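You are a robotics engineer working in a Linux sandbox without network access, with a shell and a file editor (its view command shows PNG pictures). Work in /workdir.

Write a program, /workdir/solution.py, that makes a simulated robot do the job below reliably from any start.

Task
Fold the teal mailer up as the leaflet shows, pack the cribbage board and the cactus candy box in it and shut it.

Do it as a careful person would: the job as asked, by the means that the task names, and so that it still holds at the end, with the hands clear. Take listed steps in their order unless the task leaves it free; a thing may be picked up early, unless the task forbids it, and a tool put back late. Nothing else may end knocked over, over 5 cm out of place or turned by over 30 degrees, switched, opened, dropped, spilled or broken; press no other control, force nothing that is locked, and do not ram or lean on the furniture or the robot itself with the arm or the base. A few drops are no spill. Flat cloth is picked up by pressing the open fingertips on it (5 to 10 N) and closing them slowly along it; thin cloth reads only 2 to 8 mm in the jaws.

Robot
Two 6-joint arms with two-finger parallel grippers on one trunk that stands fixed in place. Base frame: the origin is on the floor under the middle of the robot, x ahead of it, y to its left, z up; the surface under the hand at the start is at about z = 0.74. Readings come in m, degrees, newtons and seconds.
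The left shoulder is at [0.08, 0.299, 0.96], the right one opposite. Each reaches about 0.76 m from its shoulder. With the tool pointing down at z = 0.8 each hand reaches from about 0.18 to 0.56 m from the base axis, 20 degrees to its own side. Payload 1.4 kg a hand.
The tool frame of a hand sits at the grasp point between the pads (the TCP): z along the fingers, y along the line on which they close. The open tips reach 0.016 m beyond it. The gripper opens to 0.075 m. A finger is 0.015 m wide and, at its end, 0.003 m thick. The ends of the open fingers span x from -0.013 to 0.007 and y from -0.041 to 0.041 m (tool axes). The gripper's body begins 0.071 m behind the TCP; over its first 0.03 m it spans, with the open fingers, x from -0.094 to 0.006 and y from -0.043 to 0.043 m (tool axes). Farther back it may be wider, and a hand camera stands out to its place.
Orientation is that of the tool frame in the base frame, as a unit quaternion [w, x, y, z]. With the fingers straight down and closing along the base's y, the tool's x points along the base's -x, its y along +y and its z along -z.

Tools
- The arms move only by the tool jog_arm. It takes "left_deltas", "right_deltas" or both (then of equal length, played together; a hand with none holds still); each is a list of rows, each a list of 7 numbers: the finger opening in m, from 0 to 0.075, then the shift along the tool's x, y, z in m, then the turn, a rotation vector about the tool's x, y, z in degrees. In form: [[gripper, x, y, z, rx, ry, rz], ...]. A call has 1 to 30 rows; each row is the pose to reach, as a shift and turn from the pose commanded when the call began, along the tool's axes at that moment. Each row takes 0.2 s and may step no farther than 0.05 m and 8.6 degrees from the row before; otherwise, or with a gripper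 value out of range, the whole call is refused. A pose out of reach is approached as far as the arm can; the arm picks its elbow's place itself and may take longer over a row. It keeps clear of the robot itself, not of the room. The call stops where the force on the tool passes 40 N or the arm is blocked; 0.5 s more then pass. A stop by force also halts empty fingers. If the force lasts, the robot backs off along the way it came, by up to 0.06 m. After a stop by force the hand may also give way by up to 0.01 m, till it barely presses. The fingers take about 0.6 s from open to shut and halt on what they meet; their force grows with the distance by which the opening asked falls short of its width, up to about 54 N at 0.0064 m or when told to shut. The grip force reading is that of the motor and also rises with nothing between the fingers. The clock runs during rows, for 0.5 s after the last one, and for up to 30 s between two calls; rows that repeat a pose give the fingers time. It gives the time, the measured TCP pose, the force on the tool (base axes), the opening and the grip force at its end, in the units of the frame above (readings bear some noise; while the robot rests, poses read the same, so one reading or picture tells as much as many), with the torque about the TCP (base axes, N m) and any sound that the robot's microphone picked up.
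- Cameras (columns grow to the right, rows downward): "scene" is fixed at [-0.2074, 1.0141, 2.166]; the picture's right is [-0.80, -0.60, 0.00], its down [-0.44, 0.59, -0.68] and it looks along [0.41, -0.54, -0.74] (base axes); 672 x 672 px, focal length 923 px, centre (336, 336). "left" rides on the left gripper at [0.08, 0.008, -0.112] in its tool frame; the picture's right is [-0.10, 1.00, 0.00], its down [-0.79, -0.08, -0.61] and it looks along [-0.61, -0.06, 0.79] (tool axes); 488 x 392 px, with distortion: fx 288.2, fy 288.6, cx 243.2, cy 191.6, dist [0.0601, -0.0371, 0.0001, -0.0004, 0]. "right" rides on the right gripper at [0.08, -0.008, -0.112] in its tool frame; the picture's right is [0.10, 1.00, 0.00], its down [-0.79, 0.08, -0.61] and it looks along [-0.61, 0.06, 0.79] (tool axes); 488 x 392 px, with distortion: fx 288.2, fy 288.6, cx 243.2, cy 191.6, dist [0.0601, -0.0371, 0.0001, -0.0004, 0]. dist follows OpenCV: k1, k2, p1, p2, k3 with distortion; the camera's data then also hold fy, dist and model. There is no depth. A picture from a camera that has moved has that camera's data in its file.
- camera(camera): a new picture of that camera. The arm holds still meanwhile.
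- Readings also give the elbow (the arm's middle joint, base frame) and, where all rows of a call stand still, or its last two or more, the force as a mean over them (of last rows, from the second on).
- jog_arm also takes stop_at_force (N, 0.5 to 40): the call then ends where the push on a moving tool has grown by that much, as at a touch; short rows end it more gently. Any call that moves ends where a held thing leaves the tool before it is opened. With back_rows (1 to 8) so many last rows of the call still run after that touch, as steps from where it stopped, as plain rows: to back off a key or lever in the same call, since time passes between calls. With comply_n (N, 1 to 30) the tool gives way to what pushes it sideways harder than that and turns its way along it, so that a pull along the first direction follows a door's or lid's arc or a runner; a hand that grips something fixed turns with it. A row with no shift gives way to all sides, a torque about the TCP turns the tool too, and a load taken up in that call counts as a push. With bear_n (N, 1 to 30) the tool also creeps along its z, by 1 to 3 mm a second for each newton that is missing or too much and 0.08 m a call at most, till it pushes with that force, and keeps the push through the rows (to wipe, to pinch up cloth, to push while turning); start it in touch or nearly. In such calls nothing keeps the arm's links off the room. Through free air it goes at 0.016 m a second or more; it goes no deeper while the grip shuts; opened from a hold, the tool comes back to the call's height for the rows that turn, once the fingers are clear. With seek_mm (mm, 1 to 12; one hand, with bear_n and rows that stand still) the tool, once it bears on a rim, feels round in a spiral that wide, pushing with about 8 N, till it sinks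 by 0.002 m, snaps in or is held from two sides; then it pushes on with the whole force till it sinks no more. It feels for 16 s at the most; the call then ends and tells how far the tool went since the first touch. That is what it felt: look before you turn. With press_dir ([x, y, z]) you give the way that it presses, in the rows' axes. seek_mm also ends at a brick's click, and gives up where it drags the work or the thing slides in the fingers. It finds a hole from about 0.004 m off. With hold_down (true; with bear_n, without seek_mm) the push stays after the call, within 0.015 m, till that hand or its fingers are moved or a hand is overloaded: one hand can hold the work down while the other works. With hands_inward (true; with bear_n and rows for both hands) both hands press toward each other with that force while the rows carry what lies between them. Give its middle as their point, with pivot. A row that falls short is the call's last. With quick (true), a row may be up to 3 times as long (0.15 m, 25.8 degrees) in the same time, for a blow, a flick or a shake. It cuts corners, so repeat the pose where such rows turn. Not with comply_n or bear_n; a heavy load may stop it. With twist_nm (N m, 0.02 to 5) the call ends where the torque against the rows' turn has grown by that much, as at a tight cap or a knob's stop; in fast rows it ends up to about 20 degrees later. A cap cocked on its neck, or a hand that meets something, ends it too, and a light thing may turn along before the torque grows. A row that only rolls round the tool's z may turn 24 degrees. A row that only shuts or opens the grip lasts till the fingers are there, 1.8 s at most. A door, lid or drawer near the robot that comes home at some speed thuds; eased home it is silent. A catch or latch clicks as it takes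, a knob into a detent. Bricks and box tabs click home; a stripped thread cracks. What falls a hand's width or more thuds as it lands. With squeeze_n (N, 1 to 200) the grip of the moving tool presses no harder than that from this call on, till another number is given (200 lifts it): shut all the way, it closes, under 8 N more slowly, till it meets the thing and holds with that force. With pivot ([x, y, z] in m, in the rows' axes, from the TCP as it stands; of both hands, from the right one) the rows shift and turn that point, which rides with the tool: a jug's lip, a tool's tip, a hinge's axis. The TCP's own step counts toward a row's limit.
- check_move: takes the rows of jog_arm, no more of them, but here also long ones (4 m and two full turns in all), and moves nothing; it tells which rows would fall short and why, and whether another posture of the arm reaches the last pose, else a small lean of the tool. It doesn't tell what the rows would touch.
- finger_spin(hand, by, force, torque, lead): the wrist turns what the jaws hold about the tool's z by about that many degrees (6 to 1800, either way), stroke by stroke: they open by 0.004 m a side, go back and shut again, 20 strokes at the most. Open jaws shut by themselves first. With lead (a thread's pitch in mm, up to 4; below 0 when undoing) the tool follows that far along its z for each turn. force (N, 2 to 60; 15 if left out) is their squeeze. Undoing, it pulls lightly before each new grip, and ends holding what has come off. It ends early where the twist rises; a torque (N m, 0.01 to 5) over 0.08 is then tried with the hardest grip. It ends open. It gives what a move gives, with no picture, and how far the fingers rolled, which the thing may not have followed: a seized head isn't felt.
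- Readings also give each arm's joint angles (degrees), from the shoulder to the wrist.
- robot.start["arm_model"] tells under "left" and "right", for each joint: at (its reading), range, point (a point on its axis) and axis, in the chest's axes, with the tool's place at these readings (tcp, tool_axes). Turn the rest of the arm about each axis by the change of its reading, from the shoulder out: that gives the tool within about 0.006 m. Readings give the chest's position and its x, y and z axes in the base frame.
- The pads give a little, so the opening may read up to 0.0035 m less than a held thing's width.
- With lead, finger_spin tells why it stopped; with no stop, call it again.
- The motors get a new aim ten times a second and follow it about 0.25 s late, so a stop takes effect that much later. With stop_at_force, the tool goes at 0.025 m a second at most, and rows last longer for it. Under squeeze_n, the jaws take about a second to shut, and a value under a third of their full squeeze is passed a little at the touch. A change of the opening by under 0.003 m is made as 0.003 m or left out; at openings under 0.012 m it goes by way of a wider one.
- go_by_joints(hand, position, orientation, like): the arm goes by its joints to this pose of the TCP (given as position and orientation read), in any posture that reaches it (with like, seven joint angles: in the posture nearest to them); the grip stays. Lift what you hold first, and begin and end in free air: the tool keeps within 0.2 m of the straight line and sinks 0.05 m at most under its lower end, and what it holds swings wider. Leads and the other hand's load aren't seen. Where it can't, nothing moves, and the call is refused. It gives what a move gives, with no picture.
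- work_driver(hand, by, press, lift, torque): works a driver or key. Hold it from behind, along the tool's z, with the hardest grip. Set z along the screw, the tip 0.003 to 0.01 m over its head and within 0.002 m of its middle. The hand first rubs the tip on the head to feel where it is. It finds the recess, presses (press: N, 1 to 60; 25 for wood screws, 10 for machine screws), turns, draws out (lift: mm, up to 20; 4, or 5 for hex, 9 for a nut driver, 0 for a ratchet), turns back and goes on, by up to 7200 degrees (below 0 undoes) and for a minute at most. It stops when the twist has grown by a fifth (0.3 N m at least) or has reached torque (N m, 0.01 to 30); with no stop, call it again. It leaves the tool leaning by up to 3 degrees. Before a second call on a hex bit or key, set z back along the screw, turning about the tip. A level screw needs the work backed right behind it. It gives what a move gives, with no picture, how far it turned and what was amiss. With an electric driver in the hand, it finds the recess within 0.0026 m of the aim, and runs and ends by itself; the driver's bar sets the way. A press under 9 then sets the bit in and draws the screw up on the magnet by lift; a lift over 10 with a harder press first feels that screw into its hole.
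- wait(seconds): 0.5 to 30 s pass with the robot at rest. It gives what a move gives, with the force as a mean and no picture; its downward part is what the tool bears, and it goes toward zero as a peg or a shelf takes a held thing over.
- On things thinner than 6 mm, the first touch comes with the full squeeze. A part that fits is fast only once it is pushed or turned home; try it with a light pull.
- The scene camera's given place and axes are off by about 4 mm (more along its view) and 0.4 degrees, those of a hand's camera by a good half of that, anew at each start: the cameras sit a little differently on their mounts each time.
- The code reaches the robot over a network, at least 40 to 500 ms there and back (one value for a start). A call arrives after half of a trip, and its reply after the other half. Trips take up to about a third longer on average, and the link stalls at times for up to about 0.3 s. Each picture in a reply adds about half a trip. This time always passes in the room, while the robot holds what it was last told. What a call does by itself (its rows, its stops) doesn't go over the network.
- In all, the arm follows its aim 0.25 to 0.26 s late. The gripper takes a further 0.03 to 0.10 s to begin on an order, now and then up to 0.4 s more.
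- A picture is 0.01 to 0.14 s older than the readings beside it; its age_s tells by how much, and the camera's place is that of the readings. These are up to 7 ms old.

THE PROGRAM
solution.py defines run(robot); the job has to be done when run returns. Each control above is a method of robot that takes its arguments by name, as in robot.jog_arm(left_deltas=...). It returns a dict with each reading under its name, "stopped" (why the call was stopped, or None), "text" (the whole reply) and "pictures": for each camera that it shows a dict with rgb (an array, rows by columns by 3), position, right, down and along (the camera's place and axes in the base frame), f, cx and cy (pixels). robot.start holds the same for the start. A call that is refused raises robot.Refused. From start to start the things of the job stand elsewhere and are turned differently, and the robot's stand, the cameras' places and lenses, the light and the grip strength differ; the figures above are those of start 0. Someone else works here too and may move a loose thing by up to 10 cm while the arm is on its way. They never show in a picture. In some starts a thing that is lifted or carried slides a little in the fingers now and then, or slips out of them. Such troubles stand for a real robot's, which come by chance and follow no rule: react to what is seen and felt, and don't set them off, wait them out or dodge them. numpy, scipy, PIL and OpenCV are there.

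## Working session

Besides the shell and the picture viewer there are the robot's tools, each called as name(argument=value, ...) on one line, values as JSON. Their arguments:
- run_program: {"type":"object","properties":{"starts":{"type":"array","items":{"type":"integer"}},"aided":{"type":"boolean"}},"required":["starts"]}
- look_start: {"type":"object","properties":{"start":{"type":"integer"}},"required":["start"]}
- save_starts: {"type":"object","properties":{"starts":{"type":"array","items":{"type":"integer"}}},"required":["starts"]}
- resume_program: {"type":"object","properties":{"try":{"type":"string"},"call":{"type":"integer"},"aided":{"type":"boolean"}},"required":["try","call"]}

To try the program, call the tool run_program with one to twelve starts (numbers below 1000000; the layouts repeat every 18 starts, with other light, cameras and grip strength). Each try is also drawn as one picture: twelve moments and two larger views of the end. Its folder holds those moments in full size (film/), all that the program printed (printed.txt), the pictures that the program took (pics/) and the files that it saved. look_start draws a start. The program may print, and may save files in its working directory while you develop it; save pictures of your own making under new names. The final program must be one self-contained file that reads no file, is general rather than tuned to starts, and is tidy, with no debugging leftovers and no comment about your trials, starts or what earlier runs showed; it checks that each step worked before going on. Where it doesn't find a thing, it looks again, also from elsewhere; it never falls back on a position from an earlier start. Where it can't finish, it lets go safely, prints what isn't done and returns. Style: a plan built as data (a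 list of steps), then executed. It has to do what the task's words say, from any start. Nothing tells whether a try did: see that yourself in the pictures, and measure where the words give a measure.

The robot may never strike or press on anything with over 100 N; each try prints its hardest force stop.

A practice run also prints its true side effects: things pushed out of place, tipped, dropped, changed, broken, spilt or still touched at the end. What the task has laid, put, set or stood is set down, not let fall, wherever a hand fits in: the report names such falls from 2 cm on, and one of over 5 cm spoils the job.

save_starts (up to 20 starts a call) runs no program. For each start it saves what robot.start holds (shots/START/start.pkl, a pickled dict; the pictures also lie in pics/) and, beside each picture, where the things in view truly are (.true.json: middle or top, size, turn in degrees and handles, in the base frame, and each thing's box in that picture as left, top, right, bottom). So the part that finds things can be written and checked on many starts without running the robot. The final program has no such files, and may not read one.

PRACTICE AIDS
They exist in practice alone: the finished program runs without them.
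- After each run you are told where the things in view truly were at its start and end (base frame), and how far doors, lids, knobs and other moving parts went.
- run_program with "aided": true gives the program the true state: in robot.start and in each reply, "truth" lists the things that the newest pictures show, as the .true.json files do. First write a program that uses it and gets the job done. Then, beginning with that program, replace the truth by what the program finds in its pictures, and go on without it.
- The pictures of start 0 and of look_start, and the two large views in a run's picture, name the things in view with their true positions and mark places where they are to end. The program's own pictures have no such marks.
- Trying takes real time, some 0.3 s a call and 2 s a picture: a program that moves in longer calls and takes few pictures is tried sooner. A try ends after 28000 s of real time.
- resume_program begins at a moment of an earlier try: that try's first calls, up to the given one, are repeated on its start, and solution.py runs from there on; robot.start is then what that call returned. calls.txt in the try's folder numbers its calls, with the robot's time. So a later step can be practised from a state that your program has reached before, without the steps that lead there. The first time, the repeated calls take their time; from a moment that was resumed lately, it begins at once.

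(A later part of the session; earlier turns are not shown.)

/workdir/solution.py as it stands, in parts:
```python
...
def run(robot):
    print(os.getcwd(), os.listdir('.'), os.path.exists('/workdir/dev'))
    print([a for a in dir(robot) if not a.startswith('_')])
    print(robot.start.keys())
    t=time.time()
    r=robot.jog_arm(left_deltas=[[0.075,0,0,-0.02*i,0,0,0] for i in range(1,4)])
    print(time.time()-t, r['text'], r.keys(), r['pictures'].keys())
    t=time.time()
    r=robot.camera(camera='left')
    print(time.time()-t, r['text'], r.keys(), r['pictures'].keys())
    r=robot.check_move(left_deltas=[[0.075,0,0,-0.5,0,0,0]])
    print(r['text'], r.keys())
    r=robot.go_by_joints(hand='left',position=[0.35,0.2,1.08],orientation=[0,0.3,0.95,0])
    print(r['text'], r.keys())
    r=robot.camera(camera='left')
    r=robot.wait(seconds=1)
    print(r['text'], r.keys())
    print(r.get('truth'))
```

View /workdir/runs/002_start0/film.png

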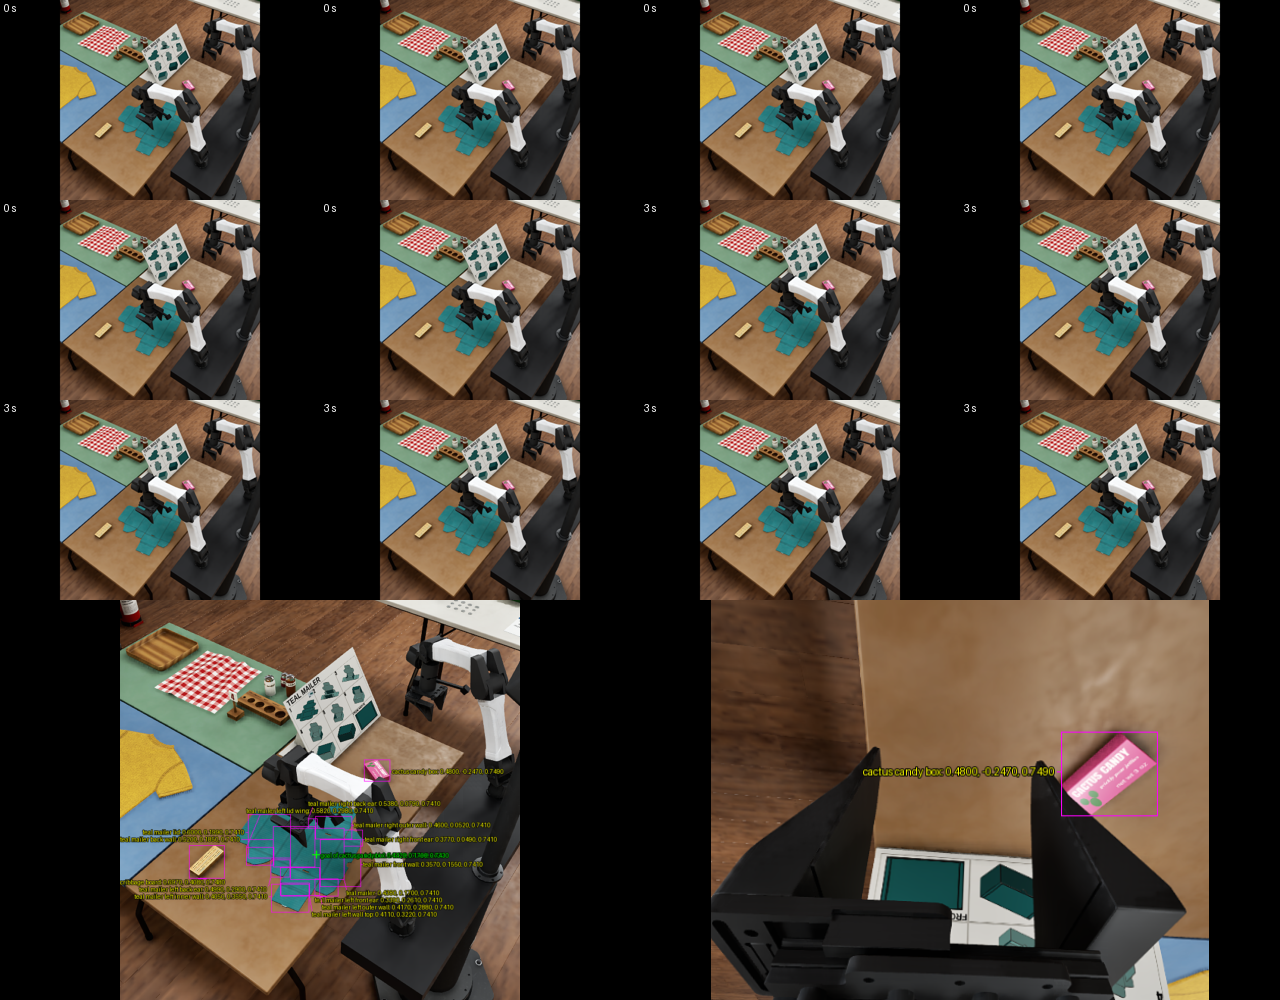

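```bash
cd /workdir; cat > dev/kin.py <<'E'
import numpy as np
from scipy.spatial.transform import Rotation as Rot
def rv(v): 
    v=np.asarray(v,float); a=np.linalg.norm(v)
    if a<1e-12: return np.eye(3)
    k=v/a; K=np.array([[0,-k[2],k[1]],[k[2],0,-k[0]],[-k[1],k[0],0]])
    return np.eye(3)+np.sin(a)*K+(1-np.cos(a))*K@K
def logR(R): return Rot.from_matrix(R).as_rotvec()
def Rx(d): return rv([np.radians(d),0,0])
def Ry(d): return rv([0,np.radians(d),0])
def Rz(d): return rv([0,0,np.radians(d)])
def T(R=None,p=(0,0,0)):
    M=np.eye(4)
    if R is not None: M[:3,:3]=R
    M[:3,3]=p; return M
def inv(M): return T(M[:3,:3].T,-M[:3,:3].T@M[:3,3])
def q2R(q): return Rot.from_quat([q[1],q[2],q[3],q[0]]).as_matrix()
def R2q(R):
    q=Rot.from_matrix(R).as_quat(); return [float(q[3]),float(q[0]),float(q[1]),float(q[2])]
DOWN=np.diag([-1.,1,-1])
def tool(z,x):
    z=np.array(z,float); z/=np.linalg.norm(z); x=np.array(x,float); x-=z*(x@z); x/=np.linalg.norm(x)
    return np.c_[x,np.cross(z,x),z]
IDX=[0,1,3,4,5,6]
class Arm:
    def __init__(s,start,hand):
        m=start['arm_model'][hand]; c=np.array(start['chest position'])
        s.q0=np.radians(np.array(m['at'])[IDX]); s.lim=np.radians(np.array(m['range'])[IDX])
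        s.pt=np.array(m['point'])[IDX]+c; a=np.array(m['axis'])[IDX]; s.ax=a/np.linalg.norm(a,axis=1)[:,None]
        R=np.array(m['tool_axes']).T; u,_,v=np.linalg.svd(R)
        s.T0=T(u@v,np.array(m['tcp'])+c)
    def fk(s,q,full=False):
        M=np.eye(4); P=[];A=[]
        for i in range(6):
            P.append(M[:3,:3]@s.pt[i]+M[:3,3]); A.append(M[:3,:3]@s.ax[i])
            R=rv(s.ax[i]*(q[i]-s.q0[i])); M=M@T(R,s.pt[i]-R@s.pt[i])
        M=M@s.T0
        if not full: return M
        P=np.array(P);A=np.array(A)
        J=np.r_[np.cross(A,M[:3,3]-P).T,A.T]
        return M,J,P
    def ik(s,G,q=None,n=60,margin=0):
        if q is None: q=s.seed(G)
        q=np.array(q,float); W=np.array([1,1,1,.2,.2,.2])
        lo=s.lim[:,0]+np.radians(margin);hi=s.lim[:,1]-np.radians(margin)
        for i in range(n):
            M,J,_=s.fk(q,True)
            e=np.r_[G[:3,3]-M[:3,3],logR(G[:3,:3]@M[:3,:3].T)]*W
            if np.linalg.norm(e)<1e-5: break
            J=J*W[:,None]
            d=np.linalg.solve(J.T@J+1e-5*np.eye(6),J.T@e)
            d*=min(1,0.4/np.abs(d).max())
            q=np.clip(q+d,lo,hi)
        return q,np.linalg.norm(e)
    def seed(s,G):
        w=G[:3,3]-0.17*G[:3,2]-s.pt[0]; a=np.arctan2(w[1],w[0])*s.ax[0][2]
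        return np.r_[a,np.radians([35,90,50,90,0])]
E
cat > dev/lib.py <<'E'
import numpy as np, json, pickle
from kin import *
np.set_printoptions(precision=4,suppress=True,linewidth=200)
H=('left','right')
def reading(r,h): return T(q2R(r[h+'_orientation']),r[h+'_position'])
def interp(A,B,t):
    return T(rv(logR(B[:3,:3]@A[:3,:3].T)*t)@A[:3,:3],A[:3,3]*(1-t)+B[:3,3]*t)
def dist(A,B): return np.linalg.norm(A[:3,3]-B[:3,3]),np.degrees(np.linalg.norm(logR(B[:3,:3]@A[:3,:3].T)))
class Bot:
    def __init__(s,robot):
        s.r=robot; s.last=robot.start
        s.cmd={h:reading(s.last,h) for h in H}; s.grip={h:0.075 for h in H}
        s.arm={h:Arm(pickle.load(open('/workdir/shots/0/start.pkl','rb')),h) for h in H}
        s.truth={}
    def pose(s,h): return reading(s.last,h)
    def q(s,h): return np.radians(np.array(s.last[h+'_joint angles'])[IDX])
    def move(s,left=None,right=None,gl=None,gr=None,v=0.03,w=6,hold=0,**kw):
        way={h:([p] if isinstance(p,np.ndarray) else list(p)) for h,p in (('left',left),('right',right)) if p is not None}
        for h,g in (('left',gl),('right',gr)):
            if g is not None:
                s.grip[h]=g; way.setdefault(h,[s.cmd[h]])
        n=max(len(p) for p in way.values())
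        for h in way: way[h]=[s.cmd[h]]+way[h]+[way[h][-1]]*(n-len(way[h]))
        rows={h:[] for h in way}
        for i in range(n):
            k=max(1,int(np.ceil(max(max(d[0]/v,d[1]/w) for d in (dist(way[h][i],way[h][i+1]) for h in way))-1e-6)))
            for h in way: rows[h]+=[interp(way[h][i],way[h][i+1],(j+1)/k) for j in range(k)]
        for h in way: rows[h]+=[rows[h][-1]]*hold
        N=len(rows[h])
        for a in range(0,N,30):
            args={}
            for h in way:
                Ci=inv(s.cmd[h]); out=[]
                for P in rows[h][a:a+30]:
                    D=Ci@P; out.append([float(s.grip[h]),*map(float,D[:3,3]),*map(float,np.degrees(logR(D[:3,:3])))])
                args[h+'_deltas']=out
            r=s.r.jog_arm(**args,**kw); s.last=r
            for h in way: s.cmd[h]=rows[h][a:a+30][-1]
            extra={k:x for k,x in r.items() if not k.startswith(('left_','right_','chest')) and k not in('text','time','truth','pictures','stopped') and 'joints allow' not in k}
            if extra: print('   !',extra)
            if r['stopped']:
                print('   stopped:',r['stopped'])
                for h in way: s.cmd[h]=s.pose(h)
                break
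        return r
    def goj(s,h,G):
        q,e=s.arm[h].ik(G)
        like=np.degrees(np.insert(q,2,0)).tolist()
        s.last=s.r.go_by_joints(hand=h,position=G[:3,3].tolist(),orientation=R2q(G[:3,:3]),like=like); s.cmd[h]=G
        return s.last
    def cam(s,c):
        r=s.r.camera(camera=c)
        for t in r.get('truth',[]): s.truth[t['name'].replace('teal mailer ','')]=t
        return r['pictures'][c]
    def show(s,tag,hs=H):
        for h in hs:
            P=s.pose(h); C=s.cmd[h]
            print(tag,h,'t',s.last['time'],'p',P[:3,3],'err mm',((P-C)[:3,3]*1000).round(1),'deg',np.degrees(logR(P[:3,:3]@C[:3,:3].T)).round(1),'F',s.last[h+'_wrist_force'],'gap',s.last[h+'_finger_gap'],'q',np.degrees(s.q(h)).round(0))
    def tr(s):
        T_={t['name'].replace('teal mailer ',''):t for t in s.last.get('truth',[])}
        s.truth.update(T_)
        m=T_.get('teal mailer',{})
        print('   T',m.get('centre'),m.get('yaw'),m.get('tilt'),' '.join(f"{''.join(w[0] for w in n.split())}={t['now']:.0f}" for n,t in sorted(T_.items()) if 'now' in t))
E
cat > /tmp/t.py <<'E'
import sys; sys.path.insert(0,'/workdir/dev')
from lib import *
s=pickle.load(open('/workdir/shots/0/start.pkl','rb'))
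A={h:Arm(s,h) for h in H}
for i in range(0,18,3):
    t=pickle.load(open(f'/workdir/shots/{i}/start.pkl','rb'))
    for h in H:
        print(dist(A[h].fk(np.radians(np.array(t[h+'_joint angles'])[IDX])),reading(t,h)))
M,J,P=A['left'].fk(np.radians([0,0,90,0,90,0]),True)
print(M,P,J[3:].T)
M,J,P=A['right'].fk(np.radians([0,0,90,0,90,0]),True)
print(M,P,J[3:].T)
E
python3 /tmp/t.py
```

```text
(np.float64(0.00038569453007873114), np.float64(0.09607903055708084))
(np.float64(0.00011266439311832873), np.float64(0.14763270401219217))
(np.float64(0.0005950809612798464), np.float64(0.1035360763343041))
(np.float64(0.0009320131237451367), np.float64(0.16247619796780377))
(np.float64(0.0002781432482973008), np.float64(0.12838296012507966))
(np.float64(0.0004855709433838941), np.float64(0.117450921018121))
(np.float64(0.000455602229045247), np.float64(0.057102331974687406))
(np.float64(0.0005693276545172044), np.float64(0.08091800221777093))
(np.float64(0.00022947795652379643), np.float64(0.07941465490792204))
(np.float64(0.0006335033412172257), np.float64(0.1604043596509348))
(np.float64(0.00031640668128628583), np.float64(0.027964295313774687))
(np.float64(0.0004887251851161541), np.float64(0.11138170946053526))
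[[ 0.0001 -0.0001  1.      0.5653]
 [ 0.      1.      0.0001  0.2999]
 [-1.      0.      0.0001  1.24  ]
 [ 0.      0.      0.      1.    ]] [[0.06   0.2998 0.9191]
 [0.08   0.2998 0.96  ]
 [0.08   0.2998 1.224 ]
 [0.325  0.2997 1.2841]
 [0.3991 0.2998 1.3235]
 [0.4343 0.2998 1.284 ]] [[ 0.      0.     -1.    ]
 [-0.0001  1.      0.    ]
 [-0.0001  1.      0.    ]
 [-0.0001  1.     -0.    ]
 [-0.0001 -0.      1.    ]
 [-1.     -0.0001 -0.0001]]
[[-0.     -0.0002  1.      0.5653]
 [ 0.      1.      0.0002 -0.3001]
 [-1.      0.     -0.      1.24  ]
 [ 0.      0.      0.      1.    ]] [[ 0.06   -0.3002  0.9191]
 [ 0.08   -0.3001  0.96  ]
 [ 0.08   -0.3001  1.224 ]
 [ 0.3249 -0.3001  1.284 ]
 [ 0.399  -0.3002  1.3236]
 [ 0.4343 -0.3001  1.2841]] [[ 0.      0.      1.    ]
 [-0.0001  1.      0.    ]
 [-0.0001  1.      0.    ]
 [-0.0001  1.      0.    ]
 [-0.      0.     -1.    ]
 [ 1.      0.0001 -0.    ]]
```

```bash
cd /workdir; cat > solution.py <<'E'
import sys; sys.path.insert(0,'/workdir/dev')
from lib import *
def run(robot):
    b=Bot(robot)
    M=T(Rz(-80),[0.438,0.17,0.74])
    def P(x,y,z,yaw=0,tx=0,ty=0):  # mailer frame
        return M@T(Rz(yaw)@Rz(90)@Ry(ty)@Rx(tx)@DOWN,[x/1000,y/1000,z/1000])
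    for a in [(-60,-20,220,0,0,0),(-150,0,80,0,0,0),(-80,100,80,0,0,0),(-80,170,80,0,0,-10),(-60,-70,60,0,0,0),(0,0,30,0,0,0)]:
        b.move(left=P(*a),hold=2); b.show('L',['left']); b.cam('left')
    # gripper portraits
    b.move(left=T(Rz(-90)@DOWN,[0.40,0.20,0.93]),right=T(Rz(90)@Ry(-50)@DOWN,[0.40,-0.02,0.86]),hold=2); b.show('P')
    b.cam('right')
    b.move(left=T(Rz(0)@DOWN,[0.40,0.15,0.93]),hold=2); b.cam('right');b.show('P')
    b.move(gl=0.0,hold=3); b.cam('right'); b.cam('left');b.show('P')
    b.move(left=T(Rz(-90)@DOWN,[0.40,0.20,0.93]),hold=2); b.cam('right');b.show('P')
    b.move(left=T(Rz(90)@DOWN,[0.40,0.15,0.93]),hold=2); b.cam('right');b.show('P')
    b.cam('scene')
E
```

```text
(no output)
```

run_program(starts=[0])

```text
start 0: the program ran to its end; ended at 47 s after 25 calls; force stops 0; side effects: none; picture: runs/003_start0/film.png
truly, at the start (base frame, m): teal mailer middle [0.438, 0.17, 0.741], turned -80.0 degrees; cribbage board middle [0.697, 0.408, 0.748], turned -89.0 degrees; teal mailer inside top [0.442, 0.17, 0.743], turned -80.0 degrees; cactus candy box middle [0.48, -0.247, 0.749], turned 151.0 degrees; teal mailer left front ear middle [0.339, 0.261, 0.741], turned to -0.0 degrees (shut 90.0, open 0.0); teal mailer left outer wall middle [0.417, 0.288, 0.741], turned to -0.0 degrees (shut 90.0, open 0.0); teal mailer left wall top middle [0.411, 0.322, 0.741], turned to -0.0 degrees (shut 90.0, open 0.0); teal mailer left inner wall middle [0.405, 0.355, 0.741], turned to -0.0 degrees (shut 90.0, open 0.0); teal mailer front wall middle [0.357, 0.155, 0.741], turned to 0.0 degrees (shut 90.0, open 0.0); teal mailer left back ear middle [0.499, 0.29, 0.741], turned to 0.0 degrees (shut 90.0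, open 0.0); teal mailer back wall middle [0.52, 0.185, 0.741], turned to -0.0 degrees (shut 90.0, open 0.0); teal mailer left lid wing middle [0.582, 0.298, 0.741], turned to 0.0 degrees (shut 90.0, open 0.0); teal mailer right front ear middle [0.377, 0.049, 0.741], turned to -0.0 degrees (shut 90.0, open 0.0); teal mailer lid middle [0.6, 0.199, 0.741], turned to -0.0 degrees (shut 90.0, open 0.0); teal mailer right outer wall middle [0.46, 0.052, 0.741], turned to -0.0 degrees (shut 90.0, open 0.0); teal mailer right back ear middle [0.538, 0.079, 0.741], turned to 0.0 degrees (shut 90.0, open 0.0)
truly, at the end (base frame, m): teal mailer middle [0.438, 0.17, 0.741], turned -80.0 degrees; cribbage board middle [0.697, 0.408, 0.748], turned -89.0 degrees; teal mailer inside top [0.442, 0.17, 0.743], turned -80.0 degrees; teal mailer right inner wall middle [0.472, -0.016, 0.741], turned to -0.0 degrees (shut 90.0, open 0.0); teal mailer right wall top middle [0.466, 0.017, 0.741], turned to -0.0 degrees (shut 90.0, open 0.0); teal mailer right front ear middle [0.377, 0.049, 0.741], turned to -0.0 degrees (shut 90.0, open 0.0); teal mailer right outer wall middle [0.46, 0.052, 0.741], turned to -0.0 degrees (shut 90.0, open 0.0); teal mailer front wall middle [0.357, 0.155, 0.741], turned to 0.0 degrees (shut 90.0, open 0.0); teal mailer right back ear middle [0.538, 0.079, 0.741], turned to 0.0 degrees (shut 90.0, open 0.0); teal mailer left front ear middle [0.339, 0.261, 0.741], turned to -0.0 degrees (shut 90.0, open 0.0); teal mailer back wall middle [0.52, 0.185, 0.741], turned to -0.0 degrees (shut 90.0, open 0.0); teal mailer left outer wall middle [0.417, 0.288, 0.741], turned to -0.0 degrees (shut 90.0, open 0.0); teal mailer left wall top middle [0.411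, 0.322, 0.741], turned to -0.0 degrees (shut 90.0, open 0.0); teal mailer left back ear middle [0.499, 0.29, 0.741], turned to 0.0 degrees (shut 90.0, open 0.0); teal mailer right lid wing middle [0.618, 0.101, 0.741], turned to 0.0 degrees (shut 90.0, open 0.0); teal mailer left inner wall middle [0.405, 0.355, 0.741], turned to -0.0 degrees (shut 90.0, open 0.0)
truly, parts that move: teal mailer left front ear turns from 90 (shut) to 0 (open) degrees: -0 at the start, -0 to -0 on the way, -0 at the end; teal mailer left outer wall turns from 90 (shut) to 0 (open) degrees: -0 at the start, -0 to -0 on the way, -0 at the end; teal mailer left wall top turns from 90 (shut) to 0 (open) degrees: -0 at the start, -0 to -0 on the way, -0 at the end; teal mailer left inner wall turns from 90 (shut) to 0 (open) degrees: -0 at the start, -0 to -0 on the way, -0 at the end; teal mailer front wall turns from 90 (shut) to 0 (open) degrees: 0 at the start, 0 to 0 on the way, 0 at the end; teal mailer left back ear turns from 90 (shut) to 0 (open) degrees: 0 at the start, 0 to 0 on the way, 0 at the end; teal mailer back wall turns from 90 (shut) to 0 (open) degrees: -0 at the start, -0 to -0 on the way, -0 at the end; teal mailer left lid wing turns from 90 (shut) to 0 (open) degrees: 0 at the start, 0 to 0 on the way, 0 at the end
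 0.2272 0.9601] err mm [-1.9  1.6  0.1] deg [-0.2 -0.2 -0.1] F [-1.6, 0.4, -0.8] gap 0.0749 q [ 9. 27. 75. 77. 90. 19.]
L left t 5.0 p [0.4145 0.3179 0.8242] err mm [2.5 0.2 4.2] deg [ 0.  -0.6  0.1] F [0.0, -0.6, 0.9] gap 0.0749 q [-4. 35. 96. 49. 90.  6.]
L left t 8.1 p [0.5241 0.2685 0.8233] err mm [1.5 2.4 3.3] deg [-0.1 -0.5 -0.1] F [-2.0, 0.3, -0.1] gap 0.0749 q [ 3. 63. 45. 72. 90. 13.]
   ! {'left hand out of reach, approached as far as the arm can': "row 3 (row 3: the arm can't take that pose from this posture; short by 0.017 m and 2.0 degrees)"}
L left t 10.4 p [0.5778 0.2727 0.8267] err mm [-13.7  -5.6   6.7] deg [-0.9  0.9  0.1] F [-1.2, 0.0, 0.8] gap 0.0749 q [ 2. 75. 19. 77. 91. 12.]
L left t 14.4 p [0.3425 0.2172 0.807 ] err mm [-16.1   0.3   7. ] deg [0.1 2.5 0.2] F [-0.2, -0.3, 0.1] gap 0.0749 q [ 13.  27. 113.  42.  90.  23.]
L left t 17.3 p [0.4194 0.1701 0.7795] err mm [-18.6   0.1   9.5] deg [-0.1  1.4  0.1] F [-1.7, 0.6, 1.0] gap 0.0749 q [17. 45. 88. 47. 90. 27.]
P left t 22.8 p [0.3913 0.1992 0.9342] err mm [-8.7 -0.8  4.2] deg [-0.4  2.   0.5] F [0.6, -0.6, 0.4] gap 0.0749 q [ 23.  22.  88.  71.  89. -66.]
P right t 22.8 p [ 0.3983 -0.0246  0.8605] err mm [-1.7 -4.6  0.5] deg [-0.6  0.2 -0.7] F [-0.9, -0.6, 0.6] gap 0.0749 q [ 28.  25. 110.  16.  48. -50.]
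P left t 27.9 p [0.3856 0.1473 0.9392] err mm [-14.4  -2.7   9.2] deg [-0.6  1.9 -0.5] F [-2.1, 0.4, -0.6] gap 0.0749 q [22. 31. 75. 76. 89. 22.]
P right t 27.9 p [ 0.3984 -0.0242  0.8607] err mm [-1.6 -4.2  0.7] deg [-0.6  0.2 -0.6] F [-0.8, -0.9, -0.1] gap 0.0749 q [ 28.  25. 110.  16.  48. -50.]
P left t 30.8 p [0.3858 0.1473 0.9392] err mm [-14.2  -2.7   9.2] deg [-0.6  1.9 -0.5] F [-1.1, -0.1, -0.6] gap 0.0 q [22. 31. 75. 76. 89. 22.]
P right t 30.8 p [ 0.3985 -0.0242  0.8608] err mm [-1.5 -4.2  0.8] deg [-0.6  0.2 -0.7] F [-1.1, -0.5, 0.1] gap 0.0749 q [ 28.  25. 110.  16.  48. -50.]
P left t 36.6 p [0.3887 0.1978 0.9359] err mm [-11.3  -2.2   5.9] deg [-0.   2.8  0.6] F [0.8, 0.2, 0.3] gap 0.0 q [ 23.  22.  88.  72.  89. -66.]
P right t 36.6 p [ 0.3986 -0.0238  0.8609] err mm [-1.4 -3.8  0.9] deg [-0.6  0.2 -0.5] F [-2.3, -0.4, -0.6] gap 0.0749 q [ 28.  25. 110.  16.  48. -50.]
P left t 45.7 p [0.3876 0.1492 0.9352] err mm [-12.4  -0.8   5.2] deg [-0.2  2.9 -0.3] F [1.2, 0.1, 1.1] gap 0.0 q [ 18.  19.  93.  71.  89. 107.]
P right t 45.7 p [ 0.3988 -0.023   0.8612] err mm [-1.2 -3.   1.2] deg [-0.5  0.1 -0.6] F [-0.6, 0.2, -0.8] gap 0.0749 q [ 28.  25. 110.  16.  48. -50.]
```

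```bash
cd /workdir; cat > dev/mont.py <<'E'
import sys,glob,os
from PIL import Image,ImageDraw
def mont(files,out,cols=3,scale=1.0):
    ims=[Image.open(f).convert('RGB') for f in files]
    w=int(488*scale);h=int(392*scale)
    if all(i.size[0]==i.size[1] for i in ims): h=w
    W=Image.new('RGB',(w*cols,h*((len(ims)+cols-1)//cols)))
    for k,(i,f) in enumerate(zip(ims,files)):
        s=min(w/i.size[0],h/i.size[1]); i=i.resize((int(i.size[0]*s),int(i.size[1]*s)),Image.LANCZOS)
        ImageDraw.Draw(i).text((3,3),os.path.basename(f)[:-4],fill=(255,255,0))
        W.paste(i,(w*(k%cols),h*(k//cols)))
    W.save(out)
if __name__=='__main__':
    # mont.py run first last cols scale [pattern]
    d=sorted(glob.glob(f'/workdir/runs/{sys.argv[1]}*'))[-1]
    a,b=int(sys.argv[2]),int(sys.argv[3])
    pat=sys.argv[6] if len(sys.argv)>6 else ''
    fs=[f for f in sorted(glob.glob(d+'/pics/*.png')) if a<=int(os.path.basename(f).split('_')[0])<=b and pat in os.path.basename(f)]
    print(len(fs),[os.path.basename(f)[:-4] for f in fs])
    mont(fs,'/workdir/pics/m.png',int(sys.argv[4]),float(sys.argv[5]))
E
python3 dev/mont.py 003 1 99 4 1
```

```text
13 ['002_left', '005_left', '007_left', '010_left', '012_left', '015_left', '018_right', '021_right', '023_right', '024_left', '027_right', '031_right', '032_scene']
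```

View /workdir/pics/m.png

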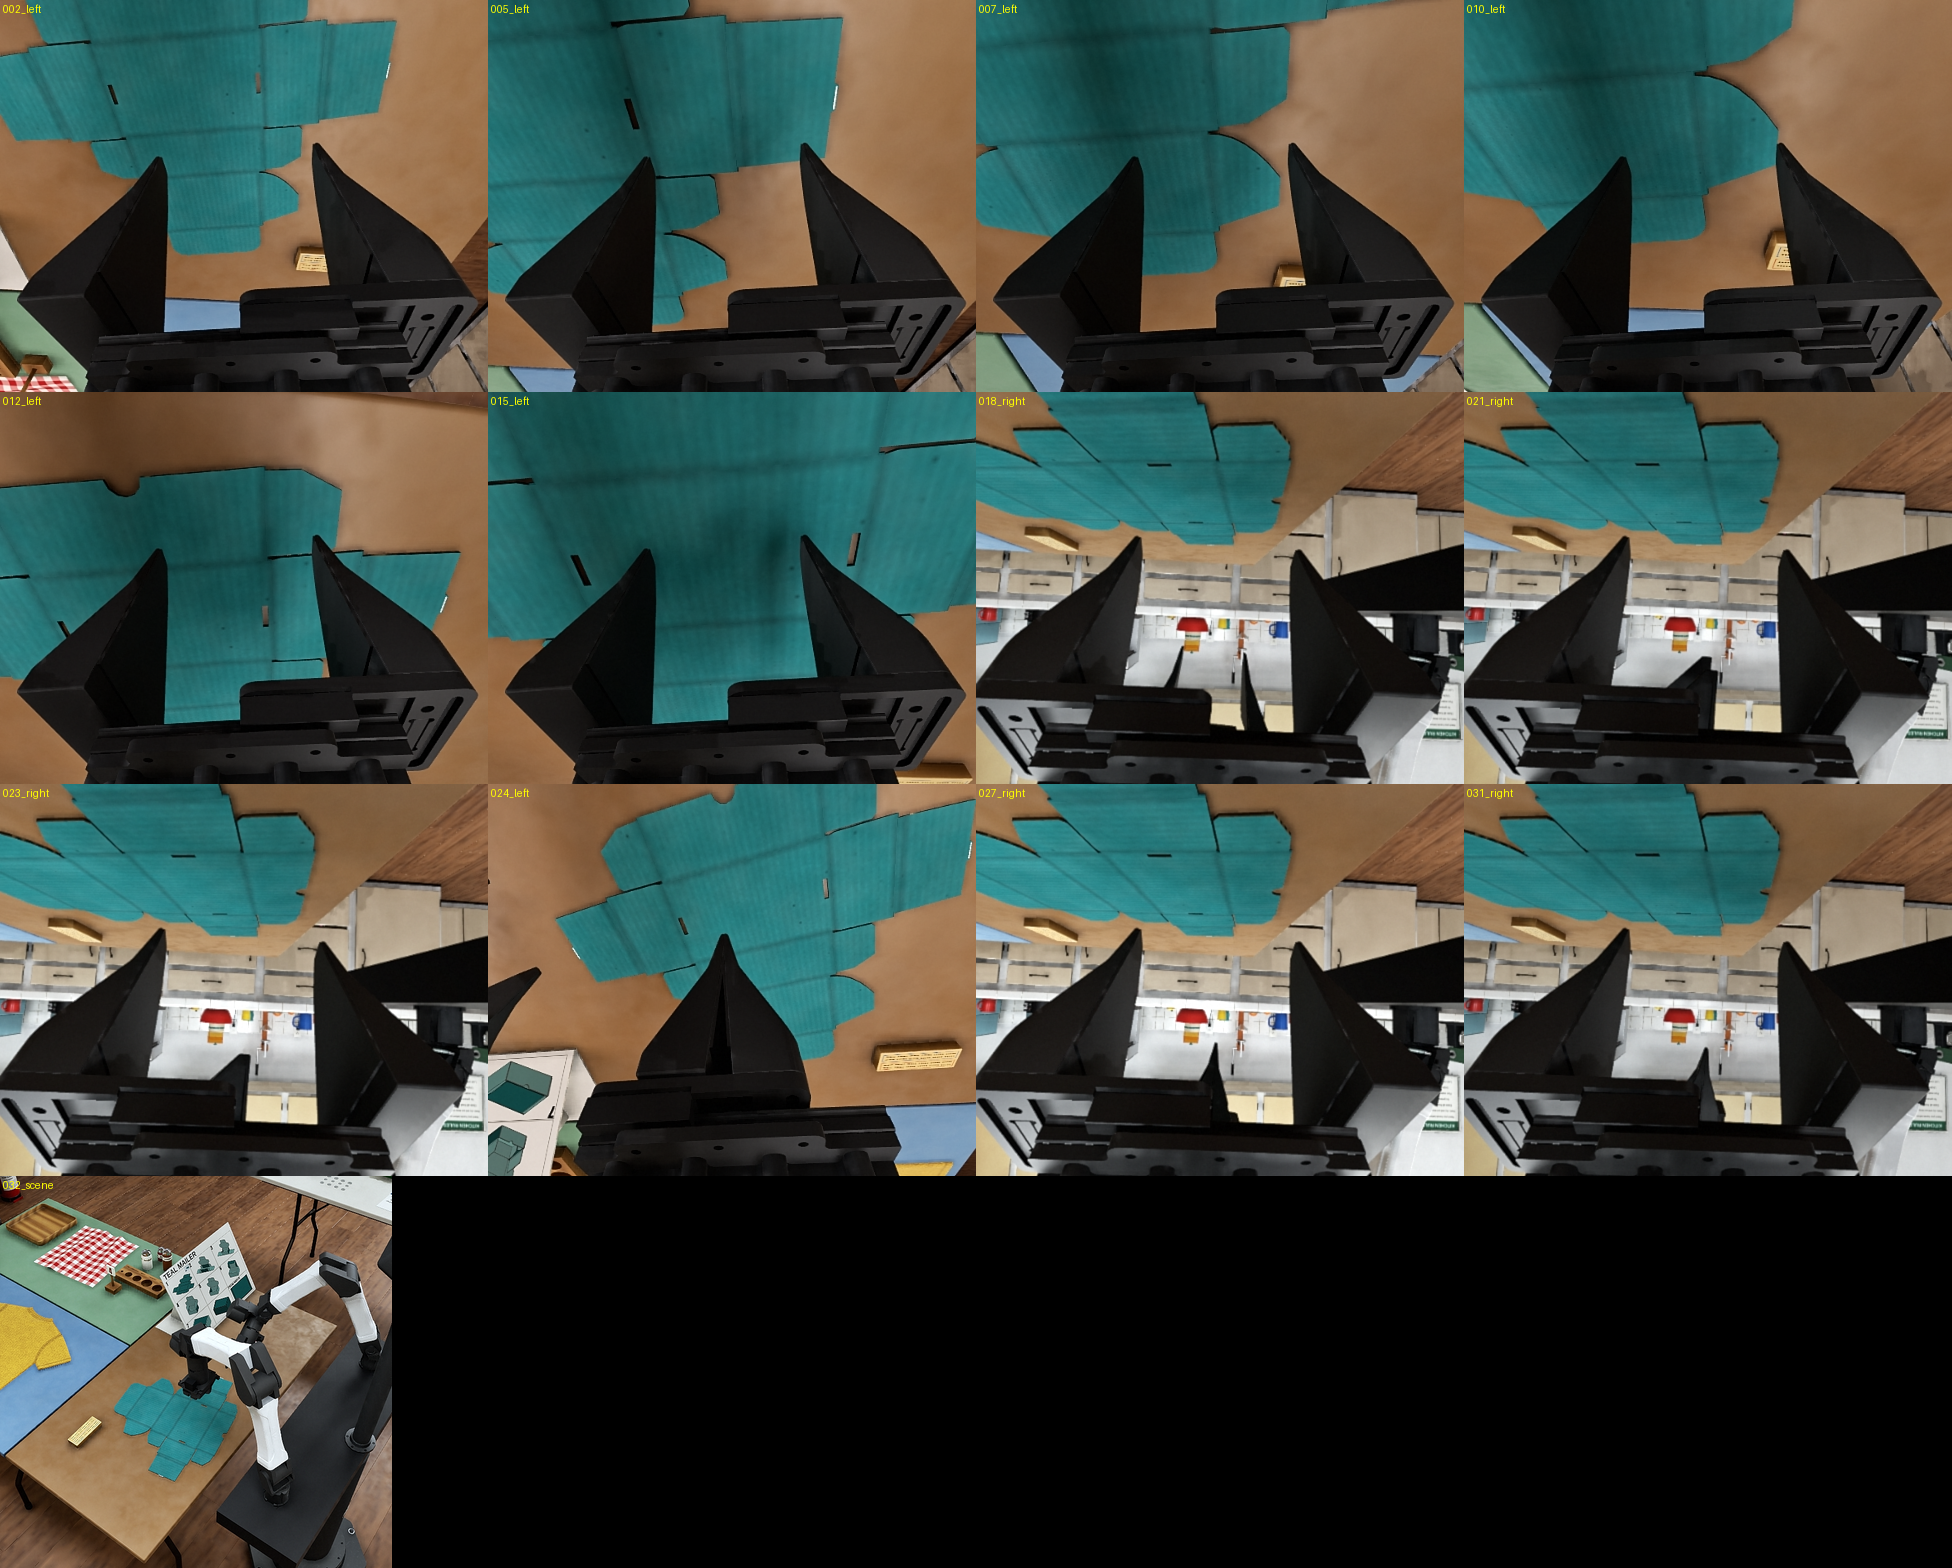

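```bash
cd /workdir; cat > dev/vis0.py <<'E'
import numpy as np, json, cv2
from kin import *
def load(path):
    d=json.load(open(path+'.json')); d['rgb']=cv2.imread(path+'.png')[:,:,::-1].copy(); return d
def campose(d):
    R=np.c_[d['right'],d['down'],d['along']]; u,_,v=np.linalg.svd(R); return T(u@v,d['position'])
def project(d,C,P):
    Q=(P-C[:3,3])@C[:3,:3]; z=np.maximum(Q[...,2],1e-4); x=Q[...,0]/z; y=Q[...,1]/z
    if 'dist' in d:
        k1,k2,p1,p2,k3=d['dist']; r2=np.minimum(x*x+y*y,1.6); g=1+k1*r2+k2*r2*r2+k3*r2**3
        x,y=x*g+2*p1*x*y+p2*(r2+2*x*x),y*g+p1*(r2+2*y*y)+2*p2*x*y
    return np.stack([d['f']*x+d['cx'],d.get('fy',d['f'])*y+d['cy']],-1)
def rect(d,C,M,x0,x1,y0,y1,s,z=0.003):
    X,Y=np.meshgrid(np.arange(x0,x1,s),np.arange(y1,y0,-s))
    P=np.stack([X,Y,np.full_like(X,z)],-1)@M[:3,:3].T+M[:3,3]
    uv=project(d,C,P).astype(np.float32)-0.5
    return cv2.remap(d['rgb'],uv[...,0],uv[...,1],cv2.INTER_CUBIC)
E
cat > /tmp/t.py <<'E'
import sys; sys.path.insert(0,'/workdir/dev')
from vis0 import *
M=T(Rz(-79.7),[0.438,0.17,0.74])
out=[]
for n in ['002_left','005_left','007_left','012_left']:
    d=load('/workdir/runs/003_start0/pics/'+n)
    im=rect(d,campose(d),M,-.24,.14,-.13,.29,0.0005)
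    f=lambda x,y:(int((x+240)*2),int((290-y)*2))
    for x in(-220,-158.1,-151.3,-88.3,88.3): cv2.line(im,f(x,-51.5),f(x,51.5),(255,0,0),1)
    for y in(-114.5,-51.5,51.5,114.6,214,270): cv2.line(im,f(-85,y),f(85,y),(255,0,0),1)
    out.append(im)
cv2.imwrite('/workdir/pics/m.png',np.vstack([np.hstack(out[:2]),np.hstack(out[2:])])[:,:,::-1])
E
python3 /tmp/t.py
```

```text
(no output)
```

View /workdir/pics/m.png

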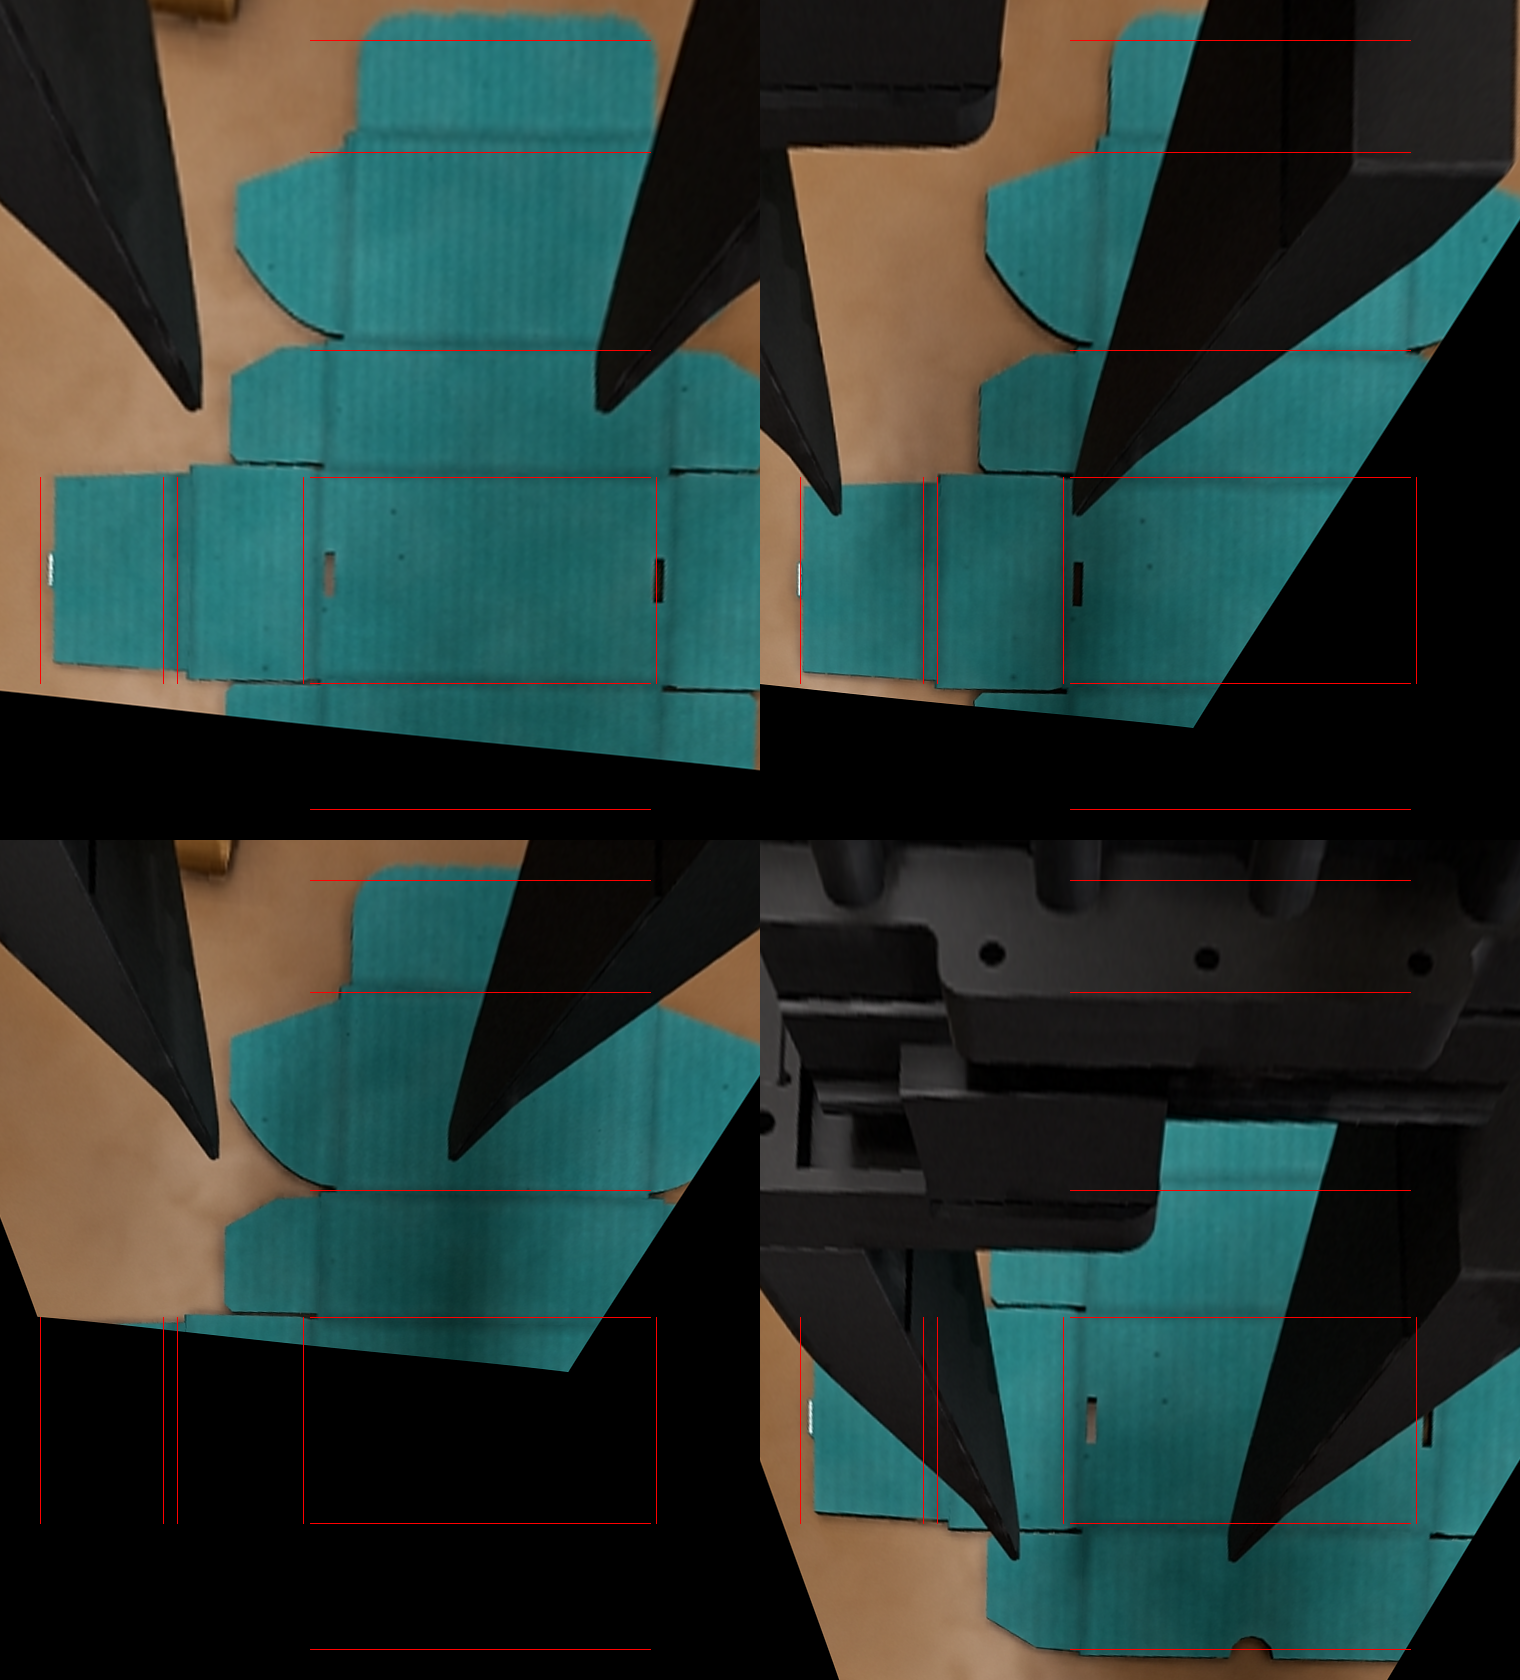

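```bash
cd /workdir; cat > solution.py <<'E'
import sys; sys.path.insert(0,'/workdir/dev')
from lib import *
def run(robot):
    b=Bot(robot)
    M=T(Rz(-99),[0.408,0.015,0.74])
    def P(p,z,x):  # fingertip pose, mailer frame, mm
        return M@T(tool(z,x),np.array(p)/1000)@T(None,[0,0,-0.016])
    zr=(-.5,0,-1);xr=(1,0,0)
    zl=(0.35,1,-1.1);xl=(-1,0,0)
    b.move(left=P((-30,-135,120),zl,xl),right=P((60,10,100),zr,xr),gl=0,gr=0); b.show('a')
    b.move(left=P((-30,-135,20),zl,xl),right=P((60,10,20),zr,xr)); b.show('b')
    b.move(right=P((60,10,10),zr,xr),hold=8,bear_n=8,hold_down=True,press_dir=list(b.cmd['right'][:3,:3].T@[0,0,-1])); b.show('hold')
    for z in (10,5,0,-5,-10):
        b.move(left=P((-30,-135,z),zl,xl),hold=2); b.show('z%d'%z,['left'])
    b.move(left=P((-30,-135,-4),zl,xl),hold=2)
    b.cam('left')
    for y in (-120,-112,-104):
        b.move(left=P((-30,y,-4),zl,xl),v=.005,hold=2); b.show('y%d'%y,['left']); b.tr()
    b.cam('left')
    for y,z in ((-104,4),(-102,12),(-95,22),(-75,35),(-56,40),(-75,40),(-40,40),(-70,40),(-25,35),(-70,40),(-10,25),(-70,45)):
        b.move(left=P((-30,y,z),zl,xl),v=.01,hold=2); b.show('y%d z%d'%(y,z),['left']); b.tr()
        if z in(12,22,35): b.cam('left')
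    b.r.wait(seconds=10); b.move(gl=0); b.tr()
    b.cam('scene'); b.cam('right')
E
```

```text
(no output)
```

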